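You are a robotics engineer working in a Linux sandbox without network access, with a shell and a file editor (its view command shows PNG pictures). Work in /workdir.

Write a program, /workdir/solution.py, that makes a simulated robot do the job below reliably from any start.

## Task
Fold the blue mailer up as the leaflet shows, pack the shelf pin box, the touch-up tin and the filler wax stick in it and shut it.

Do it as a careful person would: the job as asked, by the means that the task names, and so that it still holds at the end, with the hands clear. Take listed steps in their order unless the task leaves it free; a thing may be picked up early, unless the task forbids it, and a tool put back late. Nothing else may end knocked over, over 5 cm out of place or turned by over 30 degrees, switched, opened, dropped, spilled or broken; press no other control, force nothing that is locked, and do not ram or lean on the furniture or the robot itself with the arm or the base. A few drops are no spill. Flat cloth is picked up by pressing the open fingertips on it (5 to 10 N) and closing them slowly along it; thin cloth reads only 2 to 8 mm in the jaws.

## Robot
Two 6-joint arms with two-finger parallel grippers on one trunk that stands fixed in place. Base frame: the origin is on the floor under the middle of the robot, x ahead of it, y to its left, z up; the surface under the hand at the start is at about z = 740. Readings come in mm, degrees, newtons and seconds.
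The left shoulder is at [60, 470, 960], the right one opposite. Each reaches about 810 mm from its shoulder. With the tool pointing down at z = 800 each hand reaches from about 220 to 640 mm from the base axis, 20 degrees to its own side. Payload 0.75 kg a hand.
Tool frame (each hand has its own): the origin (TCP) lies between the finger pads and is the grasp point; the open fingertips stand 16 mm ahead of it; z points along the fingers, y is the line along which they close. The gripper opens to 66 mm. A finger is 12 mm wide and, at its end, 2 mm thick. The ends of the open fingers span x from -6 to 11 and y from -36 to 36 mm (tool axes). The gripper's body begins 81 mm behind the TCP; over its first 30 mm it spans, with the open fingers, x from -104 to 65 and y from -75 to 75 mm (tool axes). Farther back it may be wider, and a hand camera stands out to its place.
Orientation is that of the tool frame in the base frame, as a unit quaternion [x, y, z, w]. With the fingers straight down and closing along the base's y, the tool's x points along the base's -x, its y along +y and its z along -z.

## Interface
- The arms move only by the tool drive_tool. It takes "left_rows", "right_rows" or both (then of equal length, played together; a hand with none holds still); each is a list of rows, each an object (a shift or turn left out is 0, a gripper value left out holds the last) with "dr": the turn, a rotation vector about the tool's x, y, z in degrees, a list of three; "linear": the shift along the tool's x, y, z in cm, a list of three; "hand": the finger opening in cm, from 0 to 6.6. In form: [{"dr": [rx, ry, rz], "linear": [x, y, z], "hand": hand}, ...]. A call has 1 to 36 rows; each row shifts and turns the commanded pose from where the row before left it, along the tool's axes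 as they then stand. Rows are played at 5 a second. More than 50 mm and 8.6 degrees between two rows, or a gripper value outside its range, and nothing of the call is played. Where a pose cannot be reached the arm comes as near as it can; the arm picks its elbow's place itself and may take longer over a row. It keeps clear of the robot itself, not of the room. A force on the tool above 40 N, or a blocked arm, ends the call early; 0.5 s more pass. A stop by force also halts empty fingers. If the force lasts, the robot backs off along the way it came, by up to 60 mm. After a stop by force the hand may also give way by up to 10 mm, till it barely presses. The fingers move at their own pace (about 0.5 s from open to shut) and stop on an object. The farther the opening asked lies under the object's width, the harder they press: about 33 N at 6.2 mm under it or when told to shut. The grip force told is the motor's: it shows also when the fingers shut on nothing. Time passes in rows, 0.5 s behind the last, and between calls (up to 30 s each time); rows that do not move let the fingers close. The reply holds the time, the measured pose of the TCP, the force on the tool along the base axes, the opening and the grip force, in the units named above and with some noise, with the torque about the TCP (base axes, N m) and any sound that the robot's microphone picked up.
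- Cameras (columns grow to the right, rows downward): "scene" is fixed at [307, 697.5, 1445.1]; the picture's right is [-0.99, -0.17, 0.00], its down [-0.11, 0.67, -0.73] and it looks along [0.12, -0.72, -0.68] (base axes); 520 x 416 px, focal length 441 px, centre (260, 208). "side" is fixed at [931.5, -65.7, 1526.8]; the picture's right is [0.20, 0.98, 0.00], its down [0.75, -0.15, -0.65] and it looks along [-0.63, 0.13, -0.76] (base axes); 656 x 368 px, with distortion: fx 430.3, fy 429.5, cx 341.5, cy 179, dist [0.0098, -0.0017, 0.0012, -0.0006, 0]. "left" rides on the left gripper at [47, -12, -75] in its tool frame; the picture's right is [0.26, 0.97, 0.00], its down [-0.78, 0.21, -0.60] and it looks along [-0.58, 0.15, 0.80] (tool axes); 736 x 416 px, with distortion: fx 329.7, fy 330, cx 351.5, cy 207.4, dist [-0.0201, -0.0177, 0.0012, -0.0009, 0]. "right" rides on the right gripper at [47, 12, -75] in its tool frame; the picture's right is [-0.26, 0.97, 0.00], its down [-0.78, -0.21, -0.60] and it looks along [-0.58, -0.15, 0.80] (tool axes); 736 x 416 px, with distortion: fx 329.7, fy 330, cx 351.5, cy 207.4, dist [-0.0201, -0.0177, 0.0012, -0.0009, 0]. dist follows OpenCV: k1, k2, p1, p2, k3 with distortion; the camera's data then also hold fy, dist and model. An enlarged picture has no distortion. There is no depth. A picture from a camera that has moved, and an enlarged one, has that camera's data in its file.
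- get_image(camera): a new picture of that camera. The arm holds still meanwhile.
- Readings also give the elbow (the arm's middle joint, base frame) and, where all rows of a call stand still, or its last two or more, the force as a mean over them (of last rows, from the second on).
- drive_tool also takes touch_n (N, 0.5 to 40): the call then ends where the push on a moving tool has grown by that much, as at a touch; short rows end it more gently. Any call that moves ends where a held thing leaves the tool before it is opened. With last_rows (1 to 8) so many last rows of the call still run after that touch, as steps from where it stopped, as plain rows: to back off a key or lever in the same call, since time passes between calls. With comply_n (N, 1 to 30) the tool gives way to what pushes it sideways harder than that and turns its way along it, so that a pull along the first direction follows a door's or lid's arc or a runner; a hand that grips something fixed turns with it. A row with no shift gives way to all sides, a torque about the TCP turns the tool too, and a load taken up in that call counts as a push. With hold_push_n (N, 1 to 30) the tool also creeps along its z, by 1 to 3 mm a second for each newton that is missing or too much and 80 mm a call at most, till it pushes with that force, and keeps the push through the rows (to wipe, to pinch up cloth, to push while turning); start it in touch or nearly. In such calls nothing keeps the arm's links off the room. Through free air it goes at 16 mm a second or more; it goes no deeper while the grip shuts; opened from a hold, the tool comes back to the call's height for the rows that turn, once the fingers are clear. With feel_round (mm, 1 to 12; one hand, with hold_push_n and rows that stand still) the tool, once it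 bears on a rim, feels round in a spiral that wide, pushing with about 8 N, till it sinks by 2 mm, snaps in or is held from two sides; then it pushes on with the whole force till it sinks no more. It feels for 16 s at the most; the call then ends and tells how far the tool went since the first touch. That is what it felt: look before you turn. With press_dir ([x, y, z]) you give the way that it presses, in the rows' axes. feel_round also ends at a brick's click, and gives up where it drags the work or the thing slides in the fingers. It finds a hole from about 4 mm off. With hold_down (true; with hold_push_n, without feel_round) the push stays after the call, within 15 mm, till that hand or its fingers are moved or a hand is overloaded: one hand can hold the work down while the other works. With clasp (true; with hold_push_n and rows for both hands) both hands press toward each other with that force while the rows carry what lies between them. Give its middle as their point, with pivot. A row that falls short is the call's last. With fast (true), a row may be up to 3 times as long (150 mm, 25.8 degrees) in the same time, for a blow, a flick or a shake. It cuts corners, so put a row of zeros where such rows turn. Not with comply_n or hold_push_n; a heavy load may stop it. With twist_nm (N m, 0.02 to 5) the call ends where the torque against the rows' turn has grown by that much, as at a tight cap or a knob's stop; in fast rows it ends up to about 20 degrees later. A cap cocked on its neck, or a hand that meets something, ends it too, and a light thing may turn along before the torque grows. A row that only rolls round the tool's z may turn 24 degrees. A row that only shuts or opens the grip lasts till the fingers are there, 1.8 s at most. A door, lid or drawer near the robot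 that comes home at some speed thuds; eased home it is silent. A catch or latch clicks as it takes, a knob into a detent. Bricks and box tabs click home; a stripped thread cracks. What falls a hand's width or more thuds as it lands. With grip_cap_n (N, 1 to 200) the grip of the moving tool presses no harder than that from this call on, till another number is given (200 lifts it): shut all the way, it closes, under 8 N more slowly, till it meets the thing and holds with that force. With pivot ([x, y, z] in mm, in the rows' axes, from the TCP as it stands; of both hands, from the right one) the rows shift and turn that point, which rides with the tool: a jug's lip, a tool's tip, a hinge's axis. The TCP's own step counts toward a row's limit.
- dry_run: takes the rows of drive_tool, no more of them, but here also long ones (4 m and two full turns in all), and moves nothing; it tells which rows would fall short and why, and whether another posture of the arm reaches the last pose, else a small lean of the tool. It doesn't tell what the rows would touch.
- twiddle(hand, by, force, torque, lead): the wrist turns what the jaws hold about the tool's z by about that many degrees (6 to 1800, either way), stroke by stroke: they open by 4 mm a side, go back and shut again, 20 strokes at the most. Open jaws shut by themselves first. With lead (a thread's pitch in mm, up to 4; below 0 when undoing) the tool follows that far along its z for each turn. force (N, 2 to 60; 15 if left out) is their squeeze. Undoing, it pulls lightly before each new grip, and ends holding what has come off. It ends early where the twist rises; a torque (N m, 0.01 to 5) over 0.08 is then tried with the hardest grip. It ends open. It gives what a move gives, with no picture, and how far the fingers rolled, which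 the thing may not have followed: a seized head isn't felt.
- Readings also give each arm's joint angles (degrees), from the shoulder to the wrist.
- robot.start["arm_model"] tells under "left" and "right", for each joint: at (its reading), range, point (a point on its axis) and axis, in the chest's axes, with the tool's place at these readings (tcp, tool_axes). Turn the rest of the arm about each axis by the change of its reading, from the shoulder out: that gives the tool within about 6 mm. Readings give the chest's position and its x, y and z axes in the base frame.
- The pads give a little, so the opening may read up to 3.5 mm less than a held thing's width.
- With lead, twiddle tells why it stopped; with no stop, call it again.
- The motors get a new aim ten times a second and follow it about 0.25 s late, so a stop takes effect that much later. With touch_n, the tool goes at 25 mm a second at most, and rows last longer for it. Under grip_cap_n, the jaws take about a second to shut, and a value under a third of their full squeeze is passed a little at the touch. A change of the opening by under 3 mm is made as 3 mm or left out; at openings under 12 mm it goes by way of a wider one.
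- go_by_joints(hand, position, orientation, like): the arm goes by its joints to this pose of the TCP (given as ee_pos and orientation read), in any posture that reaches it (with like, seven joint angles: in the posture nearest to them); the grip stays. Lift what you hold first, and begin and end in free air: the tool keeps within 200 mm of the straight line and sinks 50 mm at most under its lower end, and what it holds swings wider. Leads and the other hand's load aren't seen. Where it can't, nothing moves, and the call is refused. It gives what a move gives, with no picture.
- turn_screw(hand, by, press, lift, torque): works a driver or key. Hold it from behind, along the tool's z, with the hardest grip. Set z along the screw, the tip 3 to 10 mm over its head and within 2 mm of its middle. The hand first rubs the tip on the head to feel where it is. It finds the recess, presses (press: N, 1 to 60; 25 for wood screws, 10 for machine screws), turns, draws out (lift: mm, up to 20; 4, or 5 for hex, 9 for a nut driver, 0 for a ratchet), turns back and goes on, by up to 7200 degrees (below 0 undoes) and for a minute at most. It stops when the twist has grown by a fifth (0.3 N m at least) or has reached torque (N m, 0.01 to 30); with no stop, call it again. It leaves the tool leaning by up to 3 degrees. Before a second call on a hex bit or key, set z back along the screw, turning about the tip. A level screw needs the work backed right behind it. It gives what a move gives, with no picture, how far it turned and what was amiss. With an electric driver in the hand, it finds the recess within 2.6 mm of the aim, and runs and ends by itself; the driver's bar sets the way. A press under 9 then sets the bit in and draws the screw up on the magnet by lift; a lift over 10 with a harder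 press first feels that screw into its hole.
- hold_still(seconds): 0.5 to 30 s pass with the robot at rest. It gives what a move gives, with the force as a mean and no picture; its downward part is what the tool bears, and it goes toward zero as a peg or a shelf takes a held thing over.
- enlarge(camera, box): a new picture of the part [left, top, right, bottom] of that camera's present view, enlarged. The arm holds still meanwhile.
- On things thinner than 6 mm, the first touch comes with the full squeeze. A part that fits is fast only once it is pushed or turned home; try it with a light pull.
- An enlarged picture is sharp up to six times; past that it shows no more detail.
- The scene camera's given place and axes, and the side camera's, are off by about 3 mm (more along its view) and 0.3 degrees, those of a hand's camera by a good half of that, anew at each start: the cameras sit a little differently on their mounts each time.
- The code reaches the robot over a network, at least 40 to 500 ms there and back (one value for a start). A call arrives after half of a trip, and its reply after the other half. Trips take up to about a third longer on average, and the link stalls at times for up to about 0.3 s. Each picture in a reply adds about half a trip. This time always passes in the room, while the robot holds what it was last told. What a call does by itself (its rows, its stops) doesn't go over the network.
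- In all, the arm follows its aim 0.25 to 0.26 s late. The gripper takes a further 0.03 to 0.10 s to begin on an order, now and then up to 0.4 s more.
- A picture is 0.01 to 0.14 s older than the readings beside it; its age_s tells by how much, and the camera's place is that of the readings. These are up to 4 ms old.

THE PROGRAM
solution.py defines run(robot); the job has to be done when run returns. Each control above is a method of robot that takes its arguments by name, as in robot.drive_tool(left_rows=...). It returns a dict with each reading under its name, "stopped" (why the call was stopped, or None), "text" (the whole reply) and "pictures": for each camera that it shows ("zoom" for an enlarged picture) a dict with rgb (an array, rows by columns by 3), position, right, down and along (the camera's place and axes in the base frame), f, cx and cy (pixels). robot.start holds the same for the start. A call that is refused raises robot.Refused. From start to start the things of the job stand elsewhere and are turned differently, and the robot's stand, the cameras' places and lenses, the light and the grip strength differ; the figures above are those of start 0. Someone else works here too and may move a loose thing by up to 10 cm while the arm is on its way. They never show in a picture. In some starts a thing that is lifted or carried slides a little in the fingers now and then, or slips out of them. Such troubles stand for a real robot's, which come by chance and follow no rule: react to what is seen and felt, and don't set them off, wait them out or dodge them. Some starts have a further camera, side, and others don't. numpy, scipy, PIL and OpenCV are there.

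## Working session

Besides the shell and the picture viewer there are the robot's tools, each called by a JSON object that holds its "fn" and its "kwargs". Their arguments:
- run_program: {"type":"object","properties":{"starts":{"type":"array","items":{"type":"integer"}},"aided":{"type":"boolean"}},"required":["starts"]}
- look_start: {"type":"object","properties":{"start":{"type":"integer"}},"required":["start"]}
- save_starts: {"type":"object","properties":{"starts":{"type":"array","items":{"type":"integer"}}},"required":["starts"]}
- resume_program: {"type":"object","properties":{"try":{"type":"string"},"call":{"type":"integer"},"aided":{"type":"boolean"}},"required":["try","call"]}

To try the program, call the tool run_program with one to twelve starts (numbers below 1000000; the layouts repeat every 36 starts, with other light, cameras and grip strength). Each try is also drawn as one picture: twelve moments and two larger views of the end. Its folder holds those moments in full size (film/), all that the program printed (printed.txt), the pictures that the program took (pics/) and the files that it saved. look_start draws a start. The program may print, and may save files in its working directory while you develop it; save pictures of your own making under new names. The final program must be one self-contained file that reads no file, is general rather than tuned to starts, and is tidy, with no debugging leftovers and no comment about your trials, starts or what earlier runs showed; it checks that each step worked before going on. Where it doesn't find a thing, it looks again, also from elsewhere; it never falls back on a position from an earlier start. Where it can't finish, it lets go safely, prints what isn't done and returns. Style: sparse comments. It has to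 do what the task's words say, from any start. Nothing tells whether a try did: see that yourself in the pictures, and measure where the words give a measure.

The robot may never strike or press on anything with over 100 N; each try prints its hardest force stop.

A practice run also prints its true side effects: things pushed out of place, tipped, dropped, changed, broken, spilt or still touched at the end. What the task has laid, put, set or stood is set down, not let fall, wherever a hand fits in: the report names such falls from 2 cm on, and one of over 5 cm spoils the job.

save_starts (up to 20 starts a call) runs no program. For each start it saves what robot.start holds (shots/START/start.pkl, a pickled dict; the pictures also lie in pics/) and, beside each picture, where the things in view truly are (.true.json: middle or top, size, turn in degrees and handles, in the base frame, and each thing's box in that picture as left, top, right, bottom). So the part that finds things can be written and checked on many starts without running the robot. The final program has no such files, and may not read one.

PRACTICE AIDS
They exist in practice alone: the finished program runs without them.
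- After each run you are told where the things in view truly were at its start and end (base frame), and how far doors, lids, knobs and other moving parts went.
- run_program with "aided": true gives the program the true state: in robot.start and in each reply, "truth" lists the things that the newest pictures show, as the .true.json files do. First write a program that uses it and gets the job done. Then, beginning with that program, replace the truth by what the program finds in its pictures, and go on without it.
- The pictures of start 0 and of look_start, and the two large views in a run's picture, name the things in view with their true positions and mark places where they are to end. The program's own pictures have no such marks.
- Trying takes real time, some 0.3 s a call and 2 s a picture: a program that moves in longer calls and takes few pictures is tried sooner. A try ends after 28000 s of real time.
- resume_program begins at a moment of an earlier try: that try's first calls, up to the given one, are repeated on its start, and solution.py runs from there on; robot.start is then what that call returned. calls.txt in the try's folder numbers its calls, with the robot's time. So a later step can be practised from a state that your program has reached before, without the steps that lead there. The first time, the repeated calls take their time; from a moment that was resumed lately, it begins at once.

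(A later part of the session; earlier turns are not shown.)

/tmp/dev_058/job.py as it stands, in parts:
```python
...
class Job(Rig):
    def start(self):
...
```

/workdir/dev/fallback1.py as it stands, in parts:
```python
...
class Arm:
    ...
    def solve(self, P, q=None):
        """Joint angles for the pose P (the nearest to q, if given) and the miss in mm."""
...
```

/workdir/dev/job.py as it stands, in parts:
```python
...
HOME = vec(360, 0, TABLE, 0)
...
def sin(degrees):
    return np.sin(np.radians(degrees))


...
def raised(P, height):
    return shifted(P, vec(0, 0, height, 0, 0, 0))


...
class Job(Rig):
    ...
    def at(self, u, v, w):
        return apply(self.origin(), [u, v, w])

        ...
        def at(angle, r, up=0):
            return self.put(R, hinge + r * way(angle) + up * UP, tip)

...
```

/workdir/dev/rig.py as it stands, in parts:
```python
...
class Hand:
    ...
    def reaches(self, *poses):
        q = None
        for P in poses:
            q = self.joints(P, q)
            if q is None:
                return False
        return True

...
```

```bash
cd /workdir; tail -130 runs/083_start63/calls.txt | cut -c1-150 | awk 'NR%1==0' | head -130
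```

```text
215 519.5 s drive_tool
216 522.2 s drive_tool
217 524.8 s drive_tool
218 528.2 s drive_tool
219 531.5 s drive_tool
220 532.0 s enlarge
221 532.7 s enlarge
222 533.4 s enlarge
223 534.1 s enlarge
224 539.8 s drive_tool
225 542.0 s drive_tool
226 544.1 s drive_tool
227 548.1 s drive_tool
228 549.9 s drive_tool
229 552.7 s drive_tool
230 559.3 s drive_tool
231 566.2 s hold_still
232 569.8 s drive_tool
233 573.6 s drive_tool
234 574.0 s enlarge
235 574.8 s enlarge
236 575.4 s enlarge
237 582.5 s drive_tool
238 584.2 s drive_tool
239 586.8 s drive_tool
240 590.6 s drive_tool
241 591.8 s go_by_joints
242 595.5 s drive_tool
243 599.7 s drive_tool
244 600.9 s go_by_joints
245 605.2 s drive_tool
246 605.7 s enlarge
247 606.4 s enlarge
248 607.1 s enlarge
249 607.8 s enlarge
250 617.3 s drive_tool
251 618.9 s drive_tool
252 620.6 s drive_tool
253 624.2 s drive_tool
254 625.8 s drive_tool
255 627.6 s drive_tool
256 630.2 s drive_tool
257 632.8 s drive_tool
258 635.4 s drive_tool
259 638.8 s drive_tool
260 642.1 s drive_tool
261 642.6 s enlarge
262 643.3 s enlarge
263 644.0 s enlarge
264 644.7 s enlarge
265 650.2 s drive_tool
266 652.4 s drive_tool
267 654.5 s drive_tool
268 658.3 s drive_tool
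269 660.2 s drive_tool
270 662.8 s drive_tool
271 666.5 s drive_tool
272 667.7 s go_by_joints
273 671.7 s drive_tool
274 675.9 s drive_tool
275 677.0 s go_by_joints
276 681.4 s drive_tool
277 681.8 s enlarge
278 682.5 s enlarge
279 683.2 s enlarge
280 683.9 s enlarge
281 694.2 s drive_tool
282 696.4 s drive_tool
283 698.7 s drive_tool
284 702.5 s drive_tool
285 704.3 s drive_tool
286 706.9 s drive_tool
287 710.6 s drive_tool
288 711.8 s go_by_joints
289 715.6 s drive_tool
290 719.8 s drive_tool
291 720.9 s go_by_joints
292 725.3 s drive_tool
293 725.8 s enlarge
294 726.5 s enlarge
295 727.1 s enlarge
296 727.9 s enlarge
297 738.0 s drive_tool
298 740.2 s drive_tool
299 742.4 s drive_tool
300 746.2 s drive_tool
301 747.9 s drive_tool
302 750.5 s drive_tool
303 754.3 s drive_tool
304 755.5 s go_by_joints
305 759.2 s drive_tool
306 763.4 s drive_tool
307 764.6 s go_by_joints
308 769.0 s drive_tool
309 769.4 s enlarge
310 770.1 s enlarge
311 770.8 s enlarge
312 771.5 s enlarge
313 781.6 s drive_tool
314 783.8 s drive_tool
315 785.9 s drive_tool
316 789.7 s drive_tool
317 791.5 s drive_tool
318 794.1 s drive_tool
319 797.9 s drive_tool
320 799.1 s go_by_joints
321 802.9 s drive_tool
322 807.0 s drive_tool
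323 808.2 s go_by_joints
324 812.6 s drive_tool
325 813.0 s enlarge
326 813.7 s enlarge
327 814.4 s enlarge
328 815.1 s enlarge
329 825.0 s drive_tool
330 827.2 s drive_tool
331 829.3 s drive_tool
332 833.1 s drive_tool
333 834.9 s drive_tool
334 837.5 s drive_tool
335 841.2 s drive_tool
336 842.4 s go_by_joints
337 846.2 s drive_tool
338 850.4 s drive_tool
339 851.5 s go_by_joints
340 855.9 s drive_tool
341 856.3 s enlarge
342 857.0 s enlarge
343 857.7 s enlarge
344 858.4 s enlarge
```

View /workdir/runs/083_start63/film.png

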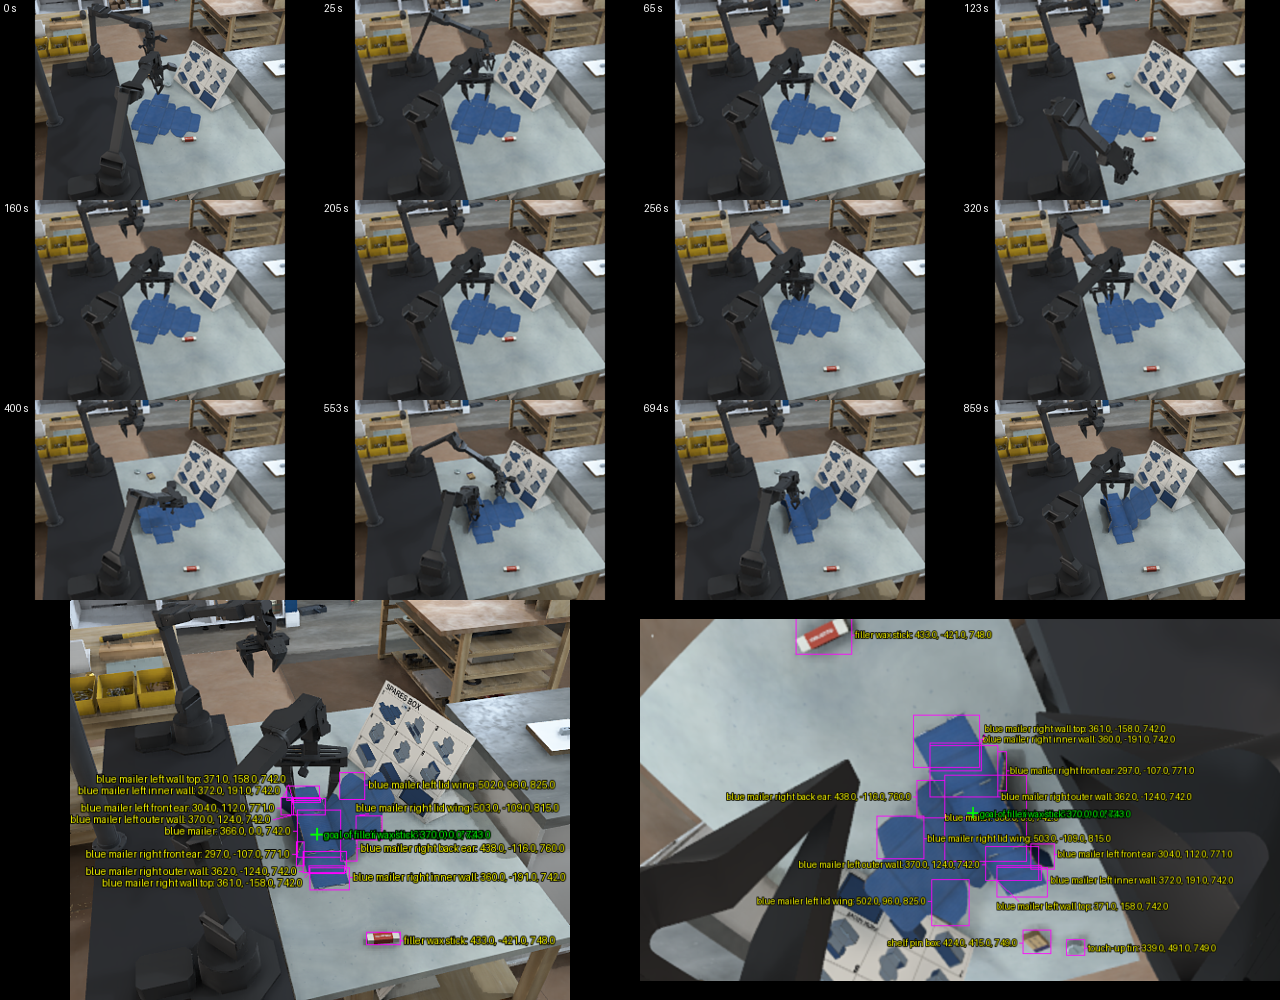

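```bash
cd /workdir; cat dev/core.py | sed -n 60,313p
```

```text
    def both(half):
        return half + [(u, -v) for u, v in half[::-1]]

    notch = [(-115.3 + 10.6 * np.sin(a), 10.8 * np.cos(a)) for a in np.radians([0, 30, 60, 85])]
    corner = [(255.7 + 19 * np.sin(a), 58.7 + 19 * np.cos(a)) for a in np.radians([0, 22, 45, 68, 90])]
    ear = [(57.3, 90), (57.3, 137), (60.3, 140.2), (97.3, 140.2), (111.7, 115.3), (113.3, 90)]
    wing = [(117.7, 82), (121, 92.7), (125.7, 101), (133.3, 111), (143.3, 121), (162, 134.3),
            (194.7, 134.3), (213, 82)]
    table = [('floor', None, (0, 0), (1, 0), both([(-54, 93.3), (54, 93.3)]), []),
             ('front', 'floor', (-54, 0), (0, 1), both([(-54, 91), (-115.3, 91)] + notch), range(1, 10)),
             ('back', 'floor', (54, 0), (0, -1), both([(54, 91), (114.8, 91)]), []),
             ('lid', 'back', (114.8, 0), (0, -1), both([(114.8, 83.2), (219.1, 83.2)]), []),
             ('tuck', 'lid', (219.1, 0), (0, -1), both([(219.1, 77.7)] + corner), range(11))]
    for hand, s in SIGN.items():
        side = [('front ear', 'front', 90, [(-u, v) for u, v in ear], range(5)),
                ('back ear', 'back', 90, ear, range(5)),
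                ('wing', 'lid', 82, wing, range(7)),
                ('outer', 'floor', 93.3, [(-55.6, 93.3), (-55.6, 154.3), (55.6, 154.3), (55.6, 93.3)], [0, 2]),
                ('top', hand + ' outer', 154.3, [(-51.7, 154.3), (-51.7, 161.1), (51.7, 161.1), (51.7, 154.3)], []),
                ('inner', hand + ' top', 161.1,
                 [(-51.7, 161.1), (-48.7, 220.7), (48.7, 220.7), (51.7, 161.1)], range(3))]
        for name, parent, v0, outline, cut in side:
            table.append((hand + ' ' + name, parent, (0, s * v0), (s, 0), [(u, s * v) for u, v in outline], cut))
    return table


def spread(outline, sides, step=8):
    """Points all over a panel."""
    axes = [np.linspace(a, b, int((b - a) / step) + 2) for a, b in zip(outline.min(0), outline.max(0))]
    points = np.stack(np.meshgrid(*axes, [1.5]), -1).reshape(-1, 3)
    return points[(points[:, :2] @ sides[:, :2].T + sides[:, 2]).max(1) < 1]


class Blank:
    """Rigid panels on hinges, with points along their edges."""

    def __init__(self):
        table = blank_panels()
        self.names = [t[0] for t in table]
        self.index = {n: i for i, n in enumerate(self.names)}
        self.parent = [self.index.get(t[1], -1) for t in table]
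        self.pivot = np.array([(*t[2], 1.5) for t in table])
        self.axis = np.array([(*t[3], 0.) for t in table])
        self.outline = [np.array(t[4], float) for t in table]
        self.sides = [ConvexHull(o).equations for o in self.outline]
        self.corners = [np.array([(*p, w) for p in o for w in (0.5, 2.5)]) for o in self.outline]
        self.grid = [spread(o, sides) for o, sides in zip(self.outline, self.sides)]
        self.moved_by = np.eye(len(table), dtype=bool)
        for i, p in enumerate(self.parent[1:], 1):
            self.moved_by[i] |= self.moved_by[p]
        edges = []
        for i, (o, t) in enumerate(zip(self.outline, table)):
            turn = np.sign(np.sum(o[:, 0] * np.roll(o[:, 1], -1) - o[:, 1] * np.roll(o[:, 0], -1)))
            edges += [(i, o[k], o[(k + 1) % len(o)], turn, k in t[5]) for k in range(len(o))]
        for su in (1, -1):
            for sv in (1, -1):
                o = np.array([(17, 84.7), (39.7, 84.7), (39.7, 89.3), (17, 89.3)]) * (su, sv)
                edges += [(0, o[k], o[(k + 1) % 4], -su * sv, True) for k in range(4)]
        rows = []
        for i, a, b, turn, cut in edges:
            along, length = unit(b - a), norm(b - a)
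            n = max(1, round(length / (4 if cut else 8)))
            for s in (np.arange(n) + 0.5) / n:
                rows.append((i, *(a + s * (b - a)), along[1] * turn, -along[0] * turn, cut))
        rows = np.array(rows)
        self.panel, self.point, self.out, self.cut = rows[:, 0].astype(int), rows[:, 1:3], rows[:, 3:5], rows[:, 5] > 0

    def frames(self, pose, angles):
        F = [placed(pose)]
        for i in range(1, len(self.names)):
            F.append(F[self.parent[i]] @ about(self.axis[i], self.pivot[i], angles[i]))
        return np.array(F)

    def hits(self, F, eye, X):
        """Where the rays from eye through X meet each panel (1 is at X, inf is a miss)."""
        t = np.full((len(F), len(X)), np.inf)
        for i, M in enumerate(F):
            e, d = apply(inv(M), eye), (X - eye) @ M[:3, :3]
            with np.errstate(divide='ignore', invalid='ignore'):
                s = (1.5 - e[2]) / d[:, 2]
                q = e[:2] + s[:, None] * d[:, :2]
                inside = (q @ self.sides[i][:, :2].T + self.sides[i][:, 2]).max(1) < 0
            t[i] = np.where(inside & (s > 0), s, np.inf)
        return t


BLANK = Blank()


# ---------------------------------------------------------------- the arms

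def cuboid(x0, x1, y0, y1, z0, z1):
    return np.array([(x, y, z) for x in (x0, x1) for y in (y0, y1) for z in (z0, z1)], float)


def gripper_parts(gap):
    """Corner points of the gripper's convex parts, in tool axes."""
    sections = [(16, -4, 8, -1, 2), (-36, -24, 24, 4, 23), (-54, -31, 28, 6, 26), (-73, -19, 17, 8, 26)]
    parts = [np.array([(x, s * (gap / 2 + y), z) for z, x0, x1, y0, y1 in sections
                       for x in (x0, x1) for y in (y0, y1)], float) for s in (1, -1)]
    return parts + [cuboid(-42, 16, -76, 76, -100, -73), cuboid(-42, 22, -25, 25, -200, -100),
                    cuboid(-108, -42, -23, 23, -125, -85), cuboid(16, 65, -25, 25, -100, -70)]


class Arm:
    def __init__(self, model, chest):
        used = [i for i, a in enumerate(model['axis']) if norm(a) > 0.5]
        self.used = used
        self.zero = np.array(model['at'], float)[used]
        self.range = np.array(model['range'], float)[used]
        self.point = np.array(model['point'], float)[used] + chest
        self.axis = np.array([unit(model['axis'][i]) for i in used])
        U, _, V = np.linalg.svd(np.array(model['tool_axes'], float).T)
        self.tool = frame(U @ V, np.array(model['tcp']) + chest)

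    def chain(self, q):
        """The tool's pose and the joints' axes and places."""
        M, axes, points = np.eye(4), [], []
        for a, p, turn in zip(self.axis, self.point, q - self.zero):
            axes.append(M[:3, :3] @ a)
            points.append(apply(M, p))
            M = M @ about(a, p, turn)
        return M @ self.tool, np.array(axes), np.array(points)

    def solve(self, P, q=None):
        """Joint angles for the pose P (the nearest to q, if given) and the miss in mm."""
        fresh = q is None
        q = np.array(self.zero if fresh else q, float)
        for _ in range(60):
            M, axes, points = self.chain(q)
            e = np.r_[P[:3, 3] - M[:3, 3], 200 * rotvec(P[:3, :3] @ M[:3, :3].T)]
            if norm(e) < 0.02:
                break
            J = np.hstack([np.cross(axes, M[:3, 3] - points), 200 * axes]).T
            step = np.degrees(np.linalg.solve(J.T @ J + 30 * np.eye(6), J.T @ e))
            q += step / max(1, abs(step).max() / 20)
            q[2] = max(q[2], self.range[2, 0] + 14)
        if fresh:
            if q[4] < 0:
                q[3:] = q[3] + 180, -q[4], q[5] + 180
            return self.solve(P, (q + 180) % 360 - 180)
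        return q, norm(e)

    def weight_torque(self, q):
        M, axes, p = self.chain(q)
        masses = [(1, 0.8, 0.3 * p[1] + 0.7 * p[2]), (2, 0.3, (p[2] + p[3]) / 2), (3, 0.4, (p[3] + p[4]) / 2),
                  (5, 0.96, apply(M, [-15, 0, -95]))]
        torque = np.zeros(6)
        for last, mass, centre in masses:
            k = slice(last + 1)
            torque[k] += np.sum(axes[k] * np.cross(centre - p[k], [0, 0, -0.00981 * mass]), 1)
        return torque


# ---------------------------------------------------------------- pictures

class View:
    def __init__(self, picture, white=1):
        U, _, V = np.linalg.svd(np.array([picture[k] for k in ('right', 'down', 'along')], float).T)
        self.pose = frame(U @ V, picture['position'])
        self.f = vec(picture['f'], picture.get('fy', picture['f']))
        self.centre = vec(picture['cx'], picture['cy']) - 0.5
        self.dist = np.array(picture.get('dist', np.zeros(5)), float)
        self.rgb = gaussian_filter(np.float32(picture['rgb'] / np.asarray(white)), (0.7, 0.7, 0))
        self.size = vec(*self.rgb.shape[1::-1])
        red, green, blue = np.moveaxis(self.rgb, 2, 0)
        self.blue = blue - red
        self.hue = self.blue / (red + green + blue + 30)
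        self.slope = np.gradient(self.blue)[::-1]
        self.hidden = np.zeros(self.blue.shape, np.uint8)

    def project(self, X):
        c = (X - self.pose[:3, 3]) @ self.pose[:3, :3]
        p = np.clip(c[..., :2] / np.maximum(c[..., 2:], 1), -40, 40)
        k1, k2, p1, p2, _ = self.dist
        x, y = p[..., 0], p[..., 1]
        r2 = np.minimum(x * x + y * y, 2.2)
        k = 1 + k1 * r2 + k2 * r2 * r2
        p = np.stack([x * k + 2 * p1 * x * y + p2 * (r2 + 2 * x * x),
                      y * k + 2 * p2 * x * y + p1 * (r2 + 2 * y * y)], -1)
        return p * self.f + self.centre

    def depth(self, X):
        return (X - self.pose[:3, 3]) @ self.pose[:3, 2]

    def sample(self, image, p, order=1):
        return map_coordinates(image, [p[..., 1], p[..., 0]], order=order, mode='nearest')

    def hide(self, parts, margin):
        mask = np.zeros_like(self.hidden)
        for X in parts:
            d = self.depth(X) - 8
            front, behind = X[d > 0], X[d <= 0]
            if len(front):
                s = (d[d > 0, None] / (d[d > 0, None] - d[d <= 0]))[..., None]
                X = np.vstack([front, (front[:, None] * (1 - s) + behind * s).reshape(-1, 3)])
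                cv2.fillConvexPoly(mask, cv2.convexHull(self.project(X).astype(np.int32)), 1)
        self.hidden |= cv2.dilate(mask, np.ones((2 * margin + 1,) * 2, np.uint8))

    def shows(self, p):
        return np.all((p > 2) & (p < self.size - 3), -1) & (self.sample(self.hidden, p, 0) == 0)


def edge_points(view, F, panels=None):
    """The blank's edges that should show as blue against something else."""
    eye, M = view.pose[:3, 3], F[BLANK.panel]
    face = np.einsum('ni,ni->n', M[:, :3, 2], eye - M[:, :3, 3]) - 1.5
    local = np.c_[BLANK.point, np.where(face > 0, 3., 0.)]
    X = np.einsum('nij,nj->ni', M[:, :3, :3], local) + M[:, :3, 3]
    out = np.einsum('nij,nj->ni', M[:, :3, :2], BLANK.out)
    p, dist = view.project(X), norm(eye - X, axis=1)
    along = view.project(X + np.cross(M[:, :3, 2], out)) - p
    n = np.c_[along[:, 1], -along[:, 0]] / (norm(along, axis=1)[:, None] + 1e-9)
    n *= np.sign(np.sum(n * (view.project(X + out) - p), 1))[:, None]
    keep = view.shows(p) & (view.depth(X) > 30) & (abs(face) > 0.15 * dist)
    keep = np.flatnonzero(keep if panels is None else keep & panels[BLANK.panel])
    X, out, p, n, dist, panel = X[keep], out[keep], p[keep], n[keep], dist[keep], BLANK.panel[keep]
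    own = (panel, np.arange(len(X)))
    t = BLANK.hits(F, eye, X - out)
    t[own] = np.inf
    seen = t.min(0, initial=np.inf) > 1 - 2 / dist
    t = BLANK.hits(F, eye, X + 3 * out)
    t[own] = np.inf
    seen &= t.min(0, initial=np.inf) > 1 - 2 / dist
    clear = np.isinf(t.min(0, initial=np.inf))
    rim = 3 * np.sum(out * (eye - X), 1) / dist * view.f[0] / dist
    use = seen & (clear | (rim > 1.5) & BLANK.cut[keep])
    return X[use], p[use], n[use], panel[use]


def find_edges(view, p, n, reach):
    """How far along n the blue ends, and whether it does."""
    s = np.arange(-reach - 3, reach + 3.1, 0.5)
    q = p[:, None] + s[:, None] * n[:, None]
    gx, gy = (view.sample(g, q) for g in view.slope)
    fall = -(gx * n[:, :1] + gy * n[:, 1:])
    hue, shown = view.sample(view.hue, q), view.shows(q)
    inner, outer = np.roll(hue, 5, 1), np.minimum(np.roll(hue, -2, 1), np.roll(hue, -4, 1))
    good = (inner > 0.1) & (outer < 0.75 * inner) & (fall > 0.9 * np.hypot(gx, gy)) & (fall > 2.5)
    good &= (fall >= np.roll(fall, 1, 1)) & (fall > np.roll(fall, -1, 1)) & (abs(s) <= reach)
    good &= np.roll(shown, 5, 1) & np.roll(shown, -5, 1)
    score = np.where(good, np.minimum(fall, 10) / (1 + (1.5 * s / reach) ** 2), 0)
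    k, i = np.clip(score.argmax(1), 1, len(s) - 2), np.arange(len(p))
    a, b, c = fall[i, k - 1], fall[i, k], fall[i, k + 1]
    return s[k] + 0.25 * (c - a) / np.maximum(2 * b - a - c, 1e-6), score[i, k] > 0


def edge_gradient(view, X, p, n):
    """Pixels along n for each mm that X moves along the base axes."""
    return np.stack([np.sum((view.project(X + 0.1 * e) - p) * n, 1) / 0.1 for e in np.eye(3)], 1)


def shifted(M, twist):
    return frame(spin(twist[3:]) @ M[:3, :3], M[:3, 3] + twist[:3])
```

```bash
cd /workdir; cat dev/fake.py
```

```text
"""kinematic dry run of the whole plan: python3 dev/fake.py [state] [x y yaw]"""
import sys,os,runpy,traceback; sys.path.insert(0,'/workdir/dev'); os.makedirs('/tmp/fk',exist_ok=True); os.chdir('/tmp/fk')
import rig,job,dv,lay
from job import *
ext={}
PN=['f+','f-','rail','body','block','cam','wrist','fore','upper','foot']
worst={}; near={}
def sep(A,B):
    n=np.vstack([A[1],-B[1],unit(B[0].mean(0)-A[0].mean(0))])
    return ((B[0]@n.T).min(0)-(A[0]@n.T).max(0)).max()
def hull(X): return X,ConvexHull(X).equations[:,:3]
BH=hull(BENCH)
def check(j,h,air):
    A=[hull(X) for X in h.parts()[:8]]; B=[hull(X) for X in j.other(h).parts()[:8]]
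    st=[f for f in traceback.extract_stack() if f.filename.endswith('job.py')]
    key=' '.join(f'{f.name}:{f.lineno}' for f in st[-2:])
    def note(d,what,lim):
        k=key,what.split('/')[1] if what.split('/')[1] in ('bench','table','card') else ''
        if d<lim and d<worst.get(k,(1e9,))[0]: worst[k]=(round(d),h.name,what)
    pts=np.vstack([apply(M,X) for M,X in zip(BLANK.frames(j.box,j.angles),BLANK.grid)]) if air else None
    for a,X in zip(PN,A):
        d=sep(X,BH); note(d,a+'/bench',12)
        if d<near.get(key+h.name,(55,))[0] and a not in ('upper',): near[key+h.name]=(d,h.name,a,h.pose(),h.grip)
        if a[0]!='f' or a=='fore': note(X[0][:,2].min()-740,a+'/table',10)
        if air: e=ConvexHull(X[0]).equations; note((pts@e[:,:3].T+e[:,3]).max(1).min(),a+'/card',10)
        for b,Y in zip(PN,B):
            if norm(X[0].mean(0)-Y[0].mean(0))<350: note(sep(X,Y),a+'/'+b,12)
def play(self,tracks,**o):
    air=any(f.name=='swing' for f in traceback.extract_stack())
    if air and any(f.name=='park' for f in traceback.extract_stack()): keep=self.angles.copy(); look(self,True)
    else: keep=self.angles
    for h,steps in tracks.items():
        for q,p,g in steps:
            e=ext.setdefault(h.name,[q.copy(),q.copy(),0]); e[0]=np.minimum(e[0],q); e[1]=np.maximum(e[1],q); e[2]=max(e[2],abs(q-h.aim).max())
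            h.command=h.lead(q,p); h.q=q; h.grip=g; h.gap=max(g,8)
            check(self,h,air)
    self.angles=keep; self.clicks=2
    return {'stopped':None,'text':''}
def look(j,keep=False):
    for i,a in j.expected.items(): j.angles[i]=a
    if not keep: j.expected={}
rig.Rig.play=play; rig.Rig.call=lambda *a,**k:{'stopped':None,'text':''}
class V: hidden=np.zeros(3)
rig.Rig.view=lambda *a:V; Job.look=look; Job.sight=lambda j,t,v,p,*a:p; Job.holds=lambda *a:True
Job.set_crease=lambda j,h,pose,push,goal,r: j.move(h,pose(goal+4))
def let_go(j): traceback.print_exc(-4); raise SystemExit
Job.let_go=let_go
dv.Spy.log=lambda *a:None; dv.FAKE.append(1)
class R: start=lay.start(2); Refused=Exception
j=Job(dv.Spy(R)); T=lay.truth(2)
for h in j.hands.values(): h.q=h.aim=h.joints(rest_pose(h)); h.command=rest_pose(h)
j.box=HOME.copy()
if len(sys.argv)>3: j.box[[0,1,3]]=[float(a) for a in sys.argv[-3:]]
for t in j.things: t.place=vec(*T[t.name]['centre'][:2],740,T[t.name]['yaw'])
j.done=1; j.surveyed=True
try: j.run()
finally:
    for k,e in ext.items(): print(k,e[0].round(),e[1].round(),'step',round(e[2],1))
    for k,v in worst.items(): print('CLOSE',k[0],v)
    import pickle; pickle.dump(near,open('/workdir/dev/near.pkl','wb'))
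    if os.environ.get('NEAR'):
        for k,v in near.items(): print(k,round(v[0]),v[2],v[3][:3,3])
```

```bash
cd /workdir; sed -n 205,443p dev/rig.py
```

```text
            raise Stuck('the %s hand does not reach' % hand.name)
        n = int(max(strides(hand.pose(hand.aim), P, 35, 7), abs(q - hand.aim).max() / 7)) + 1
        t = np.r_[np.arange(1, n) / n, 1 - 0.3 / n, 1]
        grip = hand.grip if grip is None else grip
        self.play({hand: [(hand.aim + s * (q - hand.aim), np.zeros(3), grip) for s in t]})
        if norm((hand.pose() - P)[:3, 3]) > 8: self.robot.log('OFF', hand.name, (hand.pose() - P)[:3, 3])

    def reset(self, hand):
        """Gives the hand's command anew, since a stop changes it by an unknown amount."""
        try:
            reply = self.call('go_by_joints', hand=hand.name, position=hand.command[:3, 3].tolist(), like=hand.posture,
                              orientation=Rotation.from_matrix(hand.command[:3, :3]).as_quat().tolist())
            hand.unsure = bool(reply['stopped'])
        except Stuck:
            hand.unsure = True
        if hand.unsure:
            hand.command = hand.reading

    def mask(self, view, name, target):
        far = view.depth(target) + 60
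        parts = [X for hand in self.hands.values() for k, X in enumerate(hand.parts())
                 if view.depth(X).min() < far and (hand.name != name or k < 2)]
        if name in self.fixed and view.pose[0, 3] < 172:
            parts.append(BENCH)
        view.hide(parts, 3)
        view.name = name
        return view

    def view(self, name, points):
        """A camera's view of a point, or its enlarged view of several."""
        camera, hand = self.cameras[name], self.hands.get(name)
        if np.ndim(points) == 1:
            picture = self.call('get_image', camera=name)['pictures'][name]
        else:
            if hand:
                camera.pose = hand.pose() @ self.mounts[name]
            p = camera.project(points)
            low, high = np.clip(p.min(0), 0, camera.size), np.clip(p.max(0), 0, camera.size)
            if np.any(high - low < 20):
                return None
            picture = self.call('enlarge', camera=name, box=[int(v) for v in (*low, *high)])['pictures']['zoom']
        view = View(picture, self.white.get(name, 1))
        if hand:
            view.q, view.given = hand.q.copy(), view.pose
        view.pose = hand.camera(view.q, view.given) if hand else camera.pose.copy()
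        return self.mask(view, name, np.mean(np.atleast_2d(points), 0))


# ---------------------------------------------------------------- finding and following the blank

def top_view(view, image, centre, half, step, z):
    g = np.arange(-half, half + step / 2, step)
    X = np.stack(np.broadcast_arrays(centre[0] + g[:, None], centre[1] + g, z), -1)
    p = view.project(X)
    return view.sample(image, p), view.shows(p) & (view.depth(X) > 30)


def search_blank(views):
    """The flat blank's place and turn, roughly, and how well it matches (1 at best)."""
    step, half, reach, centre = 5, 650, 300, (400, 50)
    vote = weight = 0
    for view in views:
        hue, seen = top_view(view, view.hue, centre, half, step, TABLE + 3)
        vote, weight = vote + seen * np.clip((hue - 0.12) / 0.05, -1, 1), weight + seen
    vote = (vote / np.maximum(weight, 1)).astype(np.float32)
    best = (-np.inf, None)
    for yaw in range(-180, 180, 3):
        shape = np.zeros((2 * reach // step + 1,) * 2, np.uint8)
        for outline in BLANK.outline:
            p = (outline @ rot([0, 0, 1], yaw)[:2, :2].T + reach) / step
            cv2.fillPoly(shape, [np.round(p[:, ::-1] * 16).astype(np.int32)], 1, shift=4)
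        template = 2. * shape - cv2.dilate(shape, np.ones((9, 9), np.uint8))
        score = cv2.matchTemplate(vote, template.astype(np.float32), cv2.TM_CCORR) / abs(template).sum()
        i, j = np.unravel_index(score.argmax(), score.shape)
        if score[i, j] > best[0]:
            best = score[i, j], vec(*(vec(i, j) * step + centre + reach - half), TABLE, yaw)
    return best[1], best[0]


def table_colour(view, box):
    """The table's colour beside the flat blank, at a brightness of 1."""
    x, y = np.meshgrid(np.arange(210, 680, 10), np.arange(-500, 550, 10))
    X = np.stack([x, y, np.full(x.shape, TABLE)], -1)
    u, v, _ = np.moveaxis(apply(inv(placed(box)), X), -1, 0)
    p = view.project(X)
    p = p[view.shows(p) & (view.depth(X) > 30) & (abs(v) > np.interp(u, [60, 70, 230, 240], [235, 155, 155, 90]))]
    colour = np.array([np.median(view.sample(view.rgb[..., k], p)) if len(p) > 30 else 1 for k in range(3)])
    return np.clip(colour / colour.mean(), 0.8, 1.2)


class Fit:
    """Fits the box's pose, its hinge angles and the cameras' poses to the blue edges in some views."""

    def __init__(self, views, pose, angles, pose_sd, angle_sd, camera_sd, reaches):
        n = len(angles)
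        sd = np.r_[pose_sd, pose_sd, 0, pose_sd / 3, angle_sd, np.tile(np.repeat(camera_sd, 3), len(views))]
        prior = np.diag(1 / np.maximum(sd, 1e-5) ** 2)
        cameras, x = [view.pose for view in views], np.zeros(len(sd))
        for reach in reaches:
            F = BLANK.frames(pose + x[:4], angles + x[4:4 + n])
            axes = np.einsum('nij,nj->ni', F[:, :3, :3], BLANK.axis)
            pivots = np.einsum('nij,nj->ni', F[:, :3, :3], BLANK.pivot) + F[:, :3, 3]
            axes[0], pivots[0] = (0, 0, 1), F[0, :3, 3]
            J, d, found, panels, scale = [], [], [], [], []
            for k, view in enumerate(views):
                X, p, normal, panel = edge_points(view, F)
                px = float(np.clip(reach * view.f[0] / norm(F[0, :3, 3] - view.pose[:3, 3]), 2.5, 45))
                offset, ok = find_edges(view, p, normal, px)
                g = edge_gradient(view, X, p, normal)
                turns = np.einsum('nji,ni->nj', np.cross(axes, X[:, None] - pivots), g) * np.radians(1)
                turns *= BLANK.moved_by[panel]
                rows = np.zeros((len(X), len(sd)))
                rows[:, :3], rows[:, 3], rows[:, 5:4 + n] = g, turns[:, 0], turns[:, 1:]
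                rows[:, 4 + n + 6 * k:10 + n + 6 * k] = -np.c_[g, np.cross(X - view.pose[:3, 3], g)]
                for store, part in zip((J, d, found, panels, scale), (rows, offset, ok, panel, np.full(len(X), px))):
                    store.append(part)
            J, d, found, panels, scale = map(np.concatenate, (J, d, found, panels, scale))
            dx = np.zeros(len(sd))
            for share in (1, 0.6, 0.35, 0.35):
                w = found / (1 + ((d - J @ dx) / (share * scale)) ** 2) ** 2 / np.maximum(1, scale / 3) ** 2
                self.information = J.T @ (J * w[:, None])
                dx = np.linalg.solve(self.information + prior, J.T @ (w * d) - prior @ x)
            x += dx
            for view, camera, twist in zip(views, cameras, x[4 + n:].reshape(-1, 6)):
                view.pose = shifted(camera, twist)
        self.pose, self.angles = pose + x[:4], angles + x[4:4 + n]
        self.matched = np.bincount(panels[found & (abs(d - J @ dx) < 0.5 * scale)], minlength=n)
        self.expected = np.bincount(panels, minlength=n)
        self.share = self.matched.sum() / max(self.expected.sum(), 1)


class Match:
    """Scores a shape of the blank by the blue areas and blue edges that it explains in some views."""

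    def __init__(self, views, centre):
        self.views, self.maps = views, []
        for view in views:
            scale = view.f[0] / norm(centre - view.pose[:3, 3])
            vote = np.clip((view.hue - 0.11) / 0.06, -1, 1) * (view.hidden == 0) / scale ** 2
            size = np.hypot(*view.slope)
            n = -np.stack(view.slope, -1) / (size[..., None] + 1e-6)
            p = np.argwhere(size > 2.5)[:, ::-1]
            n = n[p[:, 1], p[:, 0]]
            inner = view.sample(view.hue, p - 2.5 * n)
            outer = np.minimum(*[view.sample(view.hue, p + s * n) for s in (1, 2)])
            edge = (inner > 0.1) & (outer < 0.75 * inner)
            edge &= size[p[:, 1], p[:, 0]] >= np.maximum(view.sample(size, p + n), view.sample(size, p - n))
            near = []
            for angle in np.arange(16) * np.pi / 8:
                x, y = p[edge & (n @ (np.cos(angle), np.sin(angle)) > 0.92)].T
                free = np.ones(size.shape, np.uint8)
                free[y, x] = 0
                near.append(np.exp(-0.5 * (cv2.distanceTransform(free, cv2.DIST_L2, 3) / (0.7 + 1.6 * scale)) ** 2))
            self.maps.append((vote.astype(np.float32), np.array(near)))

    def areas(self, F):
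        total = 0
        for view, (vote, _) in zip(self.views, self.maps):
            shape = np.zeros(vote.shape, np.uint8)
            for M, corners in zip(F, BLANK.corners):
                cv2.fillConvexPoly(shape, cv2.convexHull(np.int32(8 * view.project(apply(M, corners)))), 1, shift=3)
            total += vote[shape > 0].sum()
        return total

    def edges(self, F):
        total = 0
        for view, (_, near) in zip(self.views, self.maps):
            _, p, n, _ = edge_points(view, F)
            x, y = np.round(p).astype(int).T
            total += np.sum(near[np.round(np.arctan2(n[:, 1], n[:, 0]) * 8 / np.pi).astype(int) % 16, y, x] - 0.4)
        return total

    def score(self, pose, angles):
        F = BLANK.frames(pose, angles)
        if min(apply(M, corners)[:, 2].min() for M, corners in zip(F, BLANK.corners)) < TABLE - 8:
            return -np.inf
        return self.areas(F) / 60 + self.edges(F)

    def shift(self, pose, angles):
        """The pose at which the shape covers the most blue."""
        best = self.areas(BLANK.frames(pose, angles))
        for step in (40, 20, 10, 5, 3):
            for _ in range(5):
                tries = [pose + s * step * way for s in (1, -1) for way in np.diag([1, 1, 0, 0.3])[[0, 1, 3]]]
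                areas = [self.areas(BLANK.frames(p, angles)) for p in tries]
                if max(areas) <= best:
                    break
                best, pose = max(areas), tries[np.argmax(areas)]
        return pose

    def scan(self, pose, angles, expected, earlier):
        """The angles that fit best when those of the expected hinges are tried over their whole range."""
        def value(a):
            return self.score(pose, a) - sum(min(abs(a[i] - e) / 4, 6) for i, e in expected.items())

        each = np.eye(len(angles))
        ways = [(i, each[i]) for i in sorted(expected)]
        ways += [(i, each[i] - each[BLANK.parent[i]]) for i in expected
                 if BLANK.parent[i] in expected and BLANK.axis[i] @ BLANK.axis[BLANK.parent[i]] > 0]
        for _ in range(3):
            before = angles
            for i, way in ways:
                low = -90 if BLANK.names[i] == 'lid' else -50 if 'ear' in BLANK.names[i] else -12
                tries = np.arange(low, max(expected[i], earlier[i]) + 27, 4)
                angles = max([angles] + [angles + (a - angles[i]) * way for a in tries], key=value)
            if len(ways) == 1 or abs(angles - before).max() < 5:
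                break
        return angles


FLAT = np.zeros(len(BLANK.names))


def locate_camera(view, pose, camera_sd):
    fit = Fit([view], pose, FLAT, 0, FLAT, camera_sd, (25, 20, 14, 10, 7, 5, 3, 2, 2, 2))
    return fit.information[-6:, -6:] if fit.matched.sum() > 70 and fit.share > 0.55 else None


def calibrate(hand, sightings):
    """Joint offsets and the places of the arm's foot and camera, from views of the flat blank."""
    def misses(errors):
        rows = []
        for view, _ in sightings:
            C = hand.camera(view.q, view.given, errors)
            rows.append(np.r_[C[:3, 3] - view.pose[:3, 3], rotvec(C[:3, :3] @ view.pose[:3, :3].T)])
        return np.array(rows)

    floor = np.diag(np.repeat([0.25, 0.001], 3) ** 2)
    weights = np.array([inv(inv(H + np.diag(np.repeat([1e-4, 1], 3))) + floor) for _, H in sightings])
    trust = np.ones(len(sightings))
    for _ in range(5):
        r = misses(hand.errors)
        J = np.stack([(misses(hand.errors + 0.01 * e) - r) / 0.01 for e in np.diag(hand.PRIOR)], -1)
        A = np.einsum('n,nia,nij->naj', trust, J, weights)
        step = np.linalg.solve(np.einsum('naj,njb->ab', A, J) + np.eye(18),
                               -np.einsum('naj,nj->a', A, r) - hand.errors / hand.PRIOR)
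        hand.errors = hand.errors + step * hand.PRIOR
        r = r + J @ step
        trust = 1 / (1 + np.einsum('ni,nij,nj->n', r, weights, r) / 40)
```

```bash
cd /workdir; sed -n 1,205p dev/rig.py | grep -n "def \|^class" ; sed -n '/^class Hand/,/^class Rig/p' dev/rig.py | head -90
```

```text
10:class Stuck(Exception):
14:def lean(azimuth, tilt, roll=0):
19:def tip_at(R, point, tip=(2, 0, 16)):
23:def blend(A, B, t):
27:def strides(A, B, mm, degrees):
32:class Hand:
40:    def __init__(self, name, start):
49:    def read(self, reply):
57:    def forget(self):
61:    def base(self, errors):
65:    def pose(self, q=None, errors=None):
69:    def camera(self, q, given, errors=None):
73:    def joints(self, P, near=None):
80:    def bearing(self, point):
84:    def reaches(self, *poses):
92:    def parts(self, q=None, gap=None):
103:    def lead(self, q, push):
112:    def resistance(self, q):
116:    def learn_play(self):
125:class Rig:
128:    def __init__(self, robot):
137:    def other(self, hand):
140:    def call(self, name, **arguments):
151:    def play(self, tracks, carrying=False, **options):
182:    def track(self, hand, poses, grip=None, push=None, speed=20):
198:    def move(self, hand, *poses, grip=None, push=None, speed=20, **options):
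201:    def swing(self, hand, P, grip=None):
class Hand:
    """One arm: its calibration, and the command that makes its soft joints go where they should."""

    STIFFNESS = vec(2.7, 4, 3.9, 1, 2.5, 0.5)
    spot = vec(0, 0, 16)
    unsure = False
    PRIOR = np.r_[np.full(6, 2.5), 7, 5, 4, np.full(3, 0.003), np.full(3, 2), np.full(3, 0.003)]

    def __init__(self, name, start):
        self.name, self.sign = name, SIGN[name]
        self.arm = Arm(start['arm_model'][name], np.array(start['chest position'], float))
        self.errors = np.zeros(18)
        self.play = np.array([vec(0.17, 1.15, 0.53, 0.3, 0.3, 0.3), vec(0, 0.17, 0.09, 0.3, 0.3, 0)])
        self.samples = []
        self.read(start)
        self.forget()

    def read(self, reply):
        self.reading = frame(Rotation.from_quat(reply[self.name + '_orientation']).as_matrix(),
                             reply[self.name + '_ee_pos'])
        self.posture = list(map(float, reply[self.name + '_joint angles']))
        self.q = self.arm.solve(self.reading, np.array(self.posture)[self.arm.used])[0]
        self.gap = reply[self.name + '_finger_gap']
        self.force = np.array(reply[self.name + '_wrist_force'], float)

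    def forget(self):
        self.aim, self.drift, self.grip = self.q.copy(), np.zeros(6), self.gap + 0.01
        self.command = self.lead(self.aim, np.zeros(3))

    def base(self, errors):
        foot = frame(np.eye(3), self.arm.point[0])
        return shifted(foot, errors[6:12]) @ inv(foot)

    def pose(self, q=None, errors=None):
        errors = self.errors if errors is None else errors
        return self.base(errors) @ self.arm.chain((self.q if q is None else q) + errors[:6])[0]

    def camera(self, q, given, errors=None):
        errors = self.errors if errors is None else errors
        return self.pose(q, errors) @ shifted(inv(self.arm.chain(q)[0]) @ given, errors[12:])

    def joints(self, P, near=None):
        q, miss = self.arm.solve(inv(self.base(self.errors)) @ P, None if near is None else near + self.errors[:6])
        q = q - self.errors[:6]
        if miss > 0.5 or q[4] < 6 or np.any(q < self.arm.range[:, 0] + 2) or np.any(q > self.arm.range[:, 1] - 2):
            return None
        return q

    def bearing(self, point):
        x, y = point[:2] - self.arm.point[0, :2]
        return np.degrees(np.arctan2(y, x))

    def reaches(self, *poses):
        q = None
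        for P in poses:
            q = self.joints(P, q)
            if q is None:
                return False
        return True

    def parts(self, q=None, gap=None):
        q = self.q if q is None else q
        M, axes, p = self.arm.chain(q + self.errors[:6])
        parts = [apply(M, X) for X in gripper_parts(self.gap if gap is None else gap)]
        for a, b, across in ((p[5], p[4], axes[4]), (p[4], p[2], axes[2]), (p[2], p[1], axes[1]),
                             (p[1], p[1] - [0, 0, 120], axes[1])):
            along = unit(b - a)
            link = frame(np.c_[across, np.cross(along, across), along], a)
            parts.append(apply(link, cuboid(-38, 38, -38, 38, 0, norm(b - a) + 25)))
        return [apply(self.base(self.errors), X) for X in parts]

    def lead(self, q, push):
        """Takes q as the new aim and gives the command, which leads it by friction, sag and push."""
        self.drift = np.clip(self.drift + (q - self.aim) / 0.12, -1, 1)
        self.aim, self.push = q, push
        M, axes, points = self.arm.chain(q)
        torque = np.cross(axes, apply(M, self.spot) - points) @ push / 1000
        drag, load = self.resistance(q)
        return self.arm.chain(q + self.play[0] * drag + self.play[1] * load + torque / self.STIFFNESS)[0]

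    def resistance(self, q):
        load = -self.arm.weight_torque(q)
        return self.drift * np.r_[1, 0.25 + 0.1 * abs(load[1]), 1, 1, 1, 1], load

    def learn_play(self):
        lag = self.arm.solve(self.command, self.q)[0] - self.q
        self.samples.append((abs(self.drift) == 1, *self.resistance(self.q), lag))
        moved, drag, load, lag = map(np.array, zip(*self.samples))
        for j in range(6):
            A, b = np.c_[drag[:, j], load[:, j]][moved[:, j]], lag[moved[:, j], j]
```

```bash
cd /workdir; sed -n 125,206p dev/rig.py; cat > /tmp/t1.py <<'EOF'
import sys; sys.path.insert(0,'/workdir/dev')
import rig,job,dv,lay
from job import *
dv.Spy.log=lambda *a:None; dv.FAKE.append(1)
class R: start=lay.start(2); Refused=Exception
j=Job(dv.Spy(R))
h=j.left
print(h.arm.range)
for box in ((360,0,0),(366,0,-2),(370,0,-3.5),(370,-9,-3.5),(370,9,3.5)):
  j.box=HOME.copy(); j.box[[0,1,3]]=box
  for back,lid,w in ((44,1,20),(40,1,34),(35,1,34),(30,0,20)):
    off=min(26*sin(w),20); at=j.lid_grip
    out=[]
    for P in (raised(at(back,back+lid,-125,off),50),at(back,back+lid,-95,off),at(back,back+lid,0,off),at(70,40)):
        q,m=h.arm.solve(P)
        out.append('%s %s'%('ok' if h.reaches(P) else 'NO',q.round()))
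    print(box,back,w,*out[:3])
EOF
python3 /tmp/t1.py
```

```text
class Rig:
    """Both arms and the cameras."""

    def __init__(self, robot):
        self.robot = robot
        self.hands = {name: Hand(name, robot.start) for name in HANDS}
        self.left, self.right = self.hands.values()
        self.cameras = {name: View(picture) for name, picture in robot.start['pictures'].items()}
        self.fixed = [name for name in self.cameras if name not in HANDS]
        self.mounts = {name: inv(hand.reading) @ self.cameras[name].pose for name, hand in self.hands.items()}
        self.white, self.clicks = {}, 0

    def other(self, hand):
        return self.right if hand is self.left else self.left

    def call(self, name, **arguments):
        try:
            reply = getattr(self.robot, name)(**arguments)
        except self.robot.Refused as refusal:
            raise Stuck(refusal)
        if 'left_ee_pos' in reply:
            for hand in self.hands.values():
                hand.read(reply)
        self.clicks += str(reply.get('heard', '')).count('click')
        return reply

    def play(self, tracks, carrying=False, **options):
        """tracks: for each hand a list of (joint angles, push, grip), all of one length."""
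        rows, step = {hand: [] for hand in tracks}, []
        for number, steps in enumerate(zip(*tracks.values())):
            ends = {hand: (hand.command, hand.lead(q, push)) for hand, (q, push, _) in zip(tracks, steps)}
            n = max(strides(*pair, 48, 8.2) for pair in ends.values())
            step += [number] * n
            for (hand, (A, B)), (_, _, grip) in zip(ends.items(), steps):
                for k in range(n):
                    D = inv(blend(A, B, k / n)) @ blend(A, B, (k + 1) / n)
                    row = {'linear': (D[:3, 3] / 10).tolist(), 'dr': np.degrees(rotvec(D[:3, :3])).tolist()}
                    if grip != hand.grip:
                        row['hand'] = float(np.clip(grip, 0, OPEN)) / 10
                    rows[hand].append(row)
                    hand.grip = grip
                hand.command = B
        for k in range(0, len(step), 36):
            reply = self.call('drive_tool', **{h.name + '_rows': r[k:k + 36] for h, r in rows.items()}, **options)
            why = reply['stopped'] or next((key for key in reply if 'out of reach' in key), None)
            if why:
                for hand in self.hands.values():
                    if hand in tracks:
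                        hand.forget()
                    self.reset(hand)
                row = re.search(r'row (\d+).*left the tool', why)
                if carrying or not row:
                    raise Stuck(why)
                rest = step[min(k + int(row[1]), len(step) - 1)]
                return self.play({hand: steps[rest:] for hand, steps in tracks.items()}, **options)
        return reply

    def track(self, hand, poses, grip=None, push=None, speed=20):
        """Straight lines through the poses; grip and push may be given for each of them."""
        n = len(poses)
        grips = np.broadcast_to(hand.grip if grip is None else grip, n)
        pushes = np.broadcast_to(np.zeros(3) if push is None else push, (n, 3))
        q, A, g0, f0, steps = hand.aim, hand.pose(hand.aim), hand.grip, hand.push, []
        for B, g1, f1 in zip(poses, grips, pushes):
            m = max(strides(A, B, speed, min(7, speed / 3)), int(norm(f1 - f0) / 6))
            for t in np.arange(1, m + 1) / m:
                q = hand.joints(blend(A, B, t), q)
                if q is None:
                    raise Stuck('the %s hand does not reach' % hand.name)
                steps.append((q, f0 + t * (f1 - f0), g0 + t * (g1 - g0) if np.ndim(grip) else g1))
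            A, g0, f0 = B, g1, f1
        return steps

    def move(self, hand, *poses, grip=None, push=None, speed=20, **options):
        return self.play({hand: self.track(hand, poses, grip, push, speed)}, **options)

    def swing(self, hand, P, grip=None):
        """Through free air, joint by joint."""
        q = hand.joints(P)
        if q is None:
            raise Stuck('the %s hand does not reach' % hand.name)
        n = int(max(strides(hand.pose(hand.aim), P, 35, 7), abs(q - hand.aim).max() / 7)) + 1
[[-175.  175.]
 [-104.   70.]
 [   2.  178.]
 [-175.  175.]
 [-105.  126.]
 [-175.  175.]]
(360, 0, 0) 44 20 ok [ 11.  50.  68.  71.  89. -70.] ok [ 14.  56.  68.  73.  84. -76.] ok [ 24.  59.  66.  79.  76. -76.]
(360, 0, 0) 40 34 ok [ 11.  52.  64.  72.  90. -66.] ok [ 14.  58.  65.  73.  86. -71.] ok [ 23.  61.  64.  79.  78. -72.]
(360, 0, 0) 35 34 ok [ 10.  57.  58.  73.  93. -60.] ok [ 13.  63.  58.  74.  89. -65.] ok [ 23.  65.  58.  79.  80. -66.]
(360, 0, 0) 30 20 ok [ 10.  64.  48.  74.  96. -52.] NO [ 13.  70.  47.  75.  92. -56.] NO [ 22.  71.  49.  80.  84. -58.]
(366, 0, -2) 44 20 ok [ 11.  54.  59.  70.  91. -67.] ok [ 14.  59.  60.  72.  87. -72.] ok [ 24.  63.  59.  77.  78. -72.]
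(366, 0, -2) 40 34 ok [ 11.  57.  55.  71.  93. -62.] ok [ 14.  62.  56.  72.  89. -67.] ok [ 23.  65.  56.  77.  80. -68.]
(366, 0, -2) 35 34 ok [ 11.  62.  47.  72.  96. -55.] ok [ 14.  68.  48.  73.  92. -60.] NO [ 23.  69.  50.  77.  83. -61.]
(366, 0, -2) 30 20 NO [ 11.  72.  33.  75. 100. -45.] NO [ 13.  77.  33.  75.  96. -49.] NO [ 23.  76.  38.  78.  86. -52.]
(370, 0, -3.5) 44 20 ok [ 12.  57.  52.  70.  93. -64.] ok [ 14.  63.  53.  71.  89. -69.] ok [ 24.  65.  54.  76.  80. -70.]
(370, 0, -3.5) 40 34 ok [ 12.  61.  47.  71.  96. -58.] ok [ 14.  66.  48.  72.  91. -64.] ok [ 24.  67.  50.  76.  82. -65.]
(370, 0, -3.5) 35 34 ok [ 11.  67.  37.  73.  99. -50.] NO [ 14.  72.  38.  73.  94. -56.] NO [ 23.  72.  42.  76.  85. -58.]
(370, 0, -3.5) 30 20 NO [ 11.  84.  16.  77. 104. -32.] NO [ 14.  89.  16.  76. 100. -37.] NO [ 23.  82.  26.  78.  89. -46.]
(370, -9, -3.5) 44 20 ok [ 13.  58.  51.  71.  93. -63.] ok [ 15.  63.  52.  72.  88. -68.] ok [ 25.  66.  52.  76.  80. -69.]
(370, -9, -3.5) 40 34 ok [ 12.  61.  46.  71.  95. -58.] ok [ 15.  66.  47.  72.  90. -63.] NO [ 24.  68.  48.  76.  82. -64.]
(370, -9, -3.5) 35 34 NO [ 12.  68.  35.  73.  98. -49.] NO [ 15.  73.  36.  73.  94. -54.] NO [ 24.  74.  40.  77.  85. -56.]
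(370, -9, -3.5) 30 20 NO [ 12.  88.  16.  78. 104. -28.] NO [ 15.  87.  16.  76.  99. -38.] NO [ 23.  85.  20.  78.  89. -43.]
(370, 9, 3.5) 44 20 ok [  9.  46.  74.  72.  86. -73.] ok [ 12.  53.  74.  74.  82. -78.] ok [ 22.  57.  72.  80.  74. -78.]
(370, 9, 3.5) 40 34 ok [  8.  49.  71.  72.  88. -69.] ok [ 12.  55.  71.  74.  84. -74.] ok [ 22.  59.  69.  80.  76. -74.]
(370, 9, 3.5) 35 34 ok [  8.  53.  65.  73.  91. -63.] ok [ 11.  60.  65.  75.  87. -68.] ok [ 21.  62.  64.  81.  78. -69.]
(370, 9, 3.5) 30 20 ok [  8.  60.  57.  74.  94. -56.] ok [ 11.  66.  56.  76.  90. -61.] NO [ 20.  68.  56.  81.  82. -61.]
```

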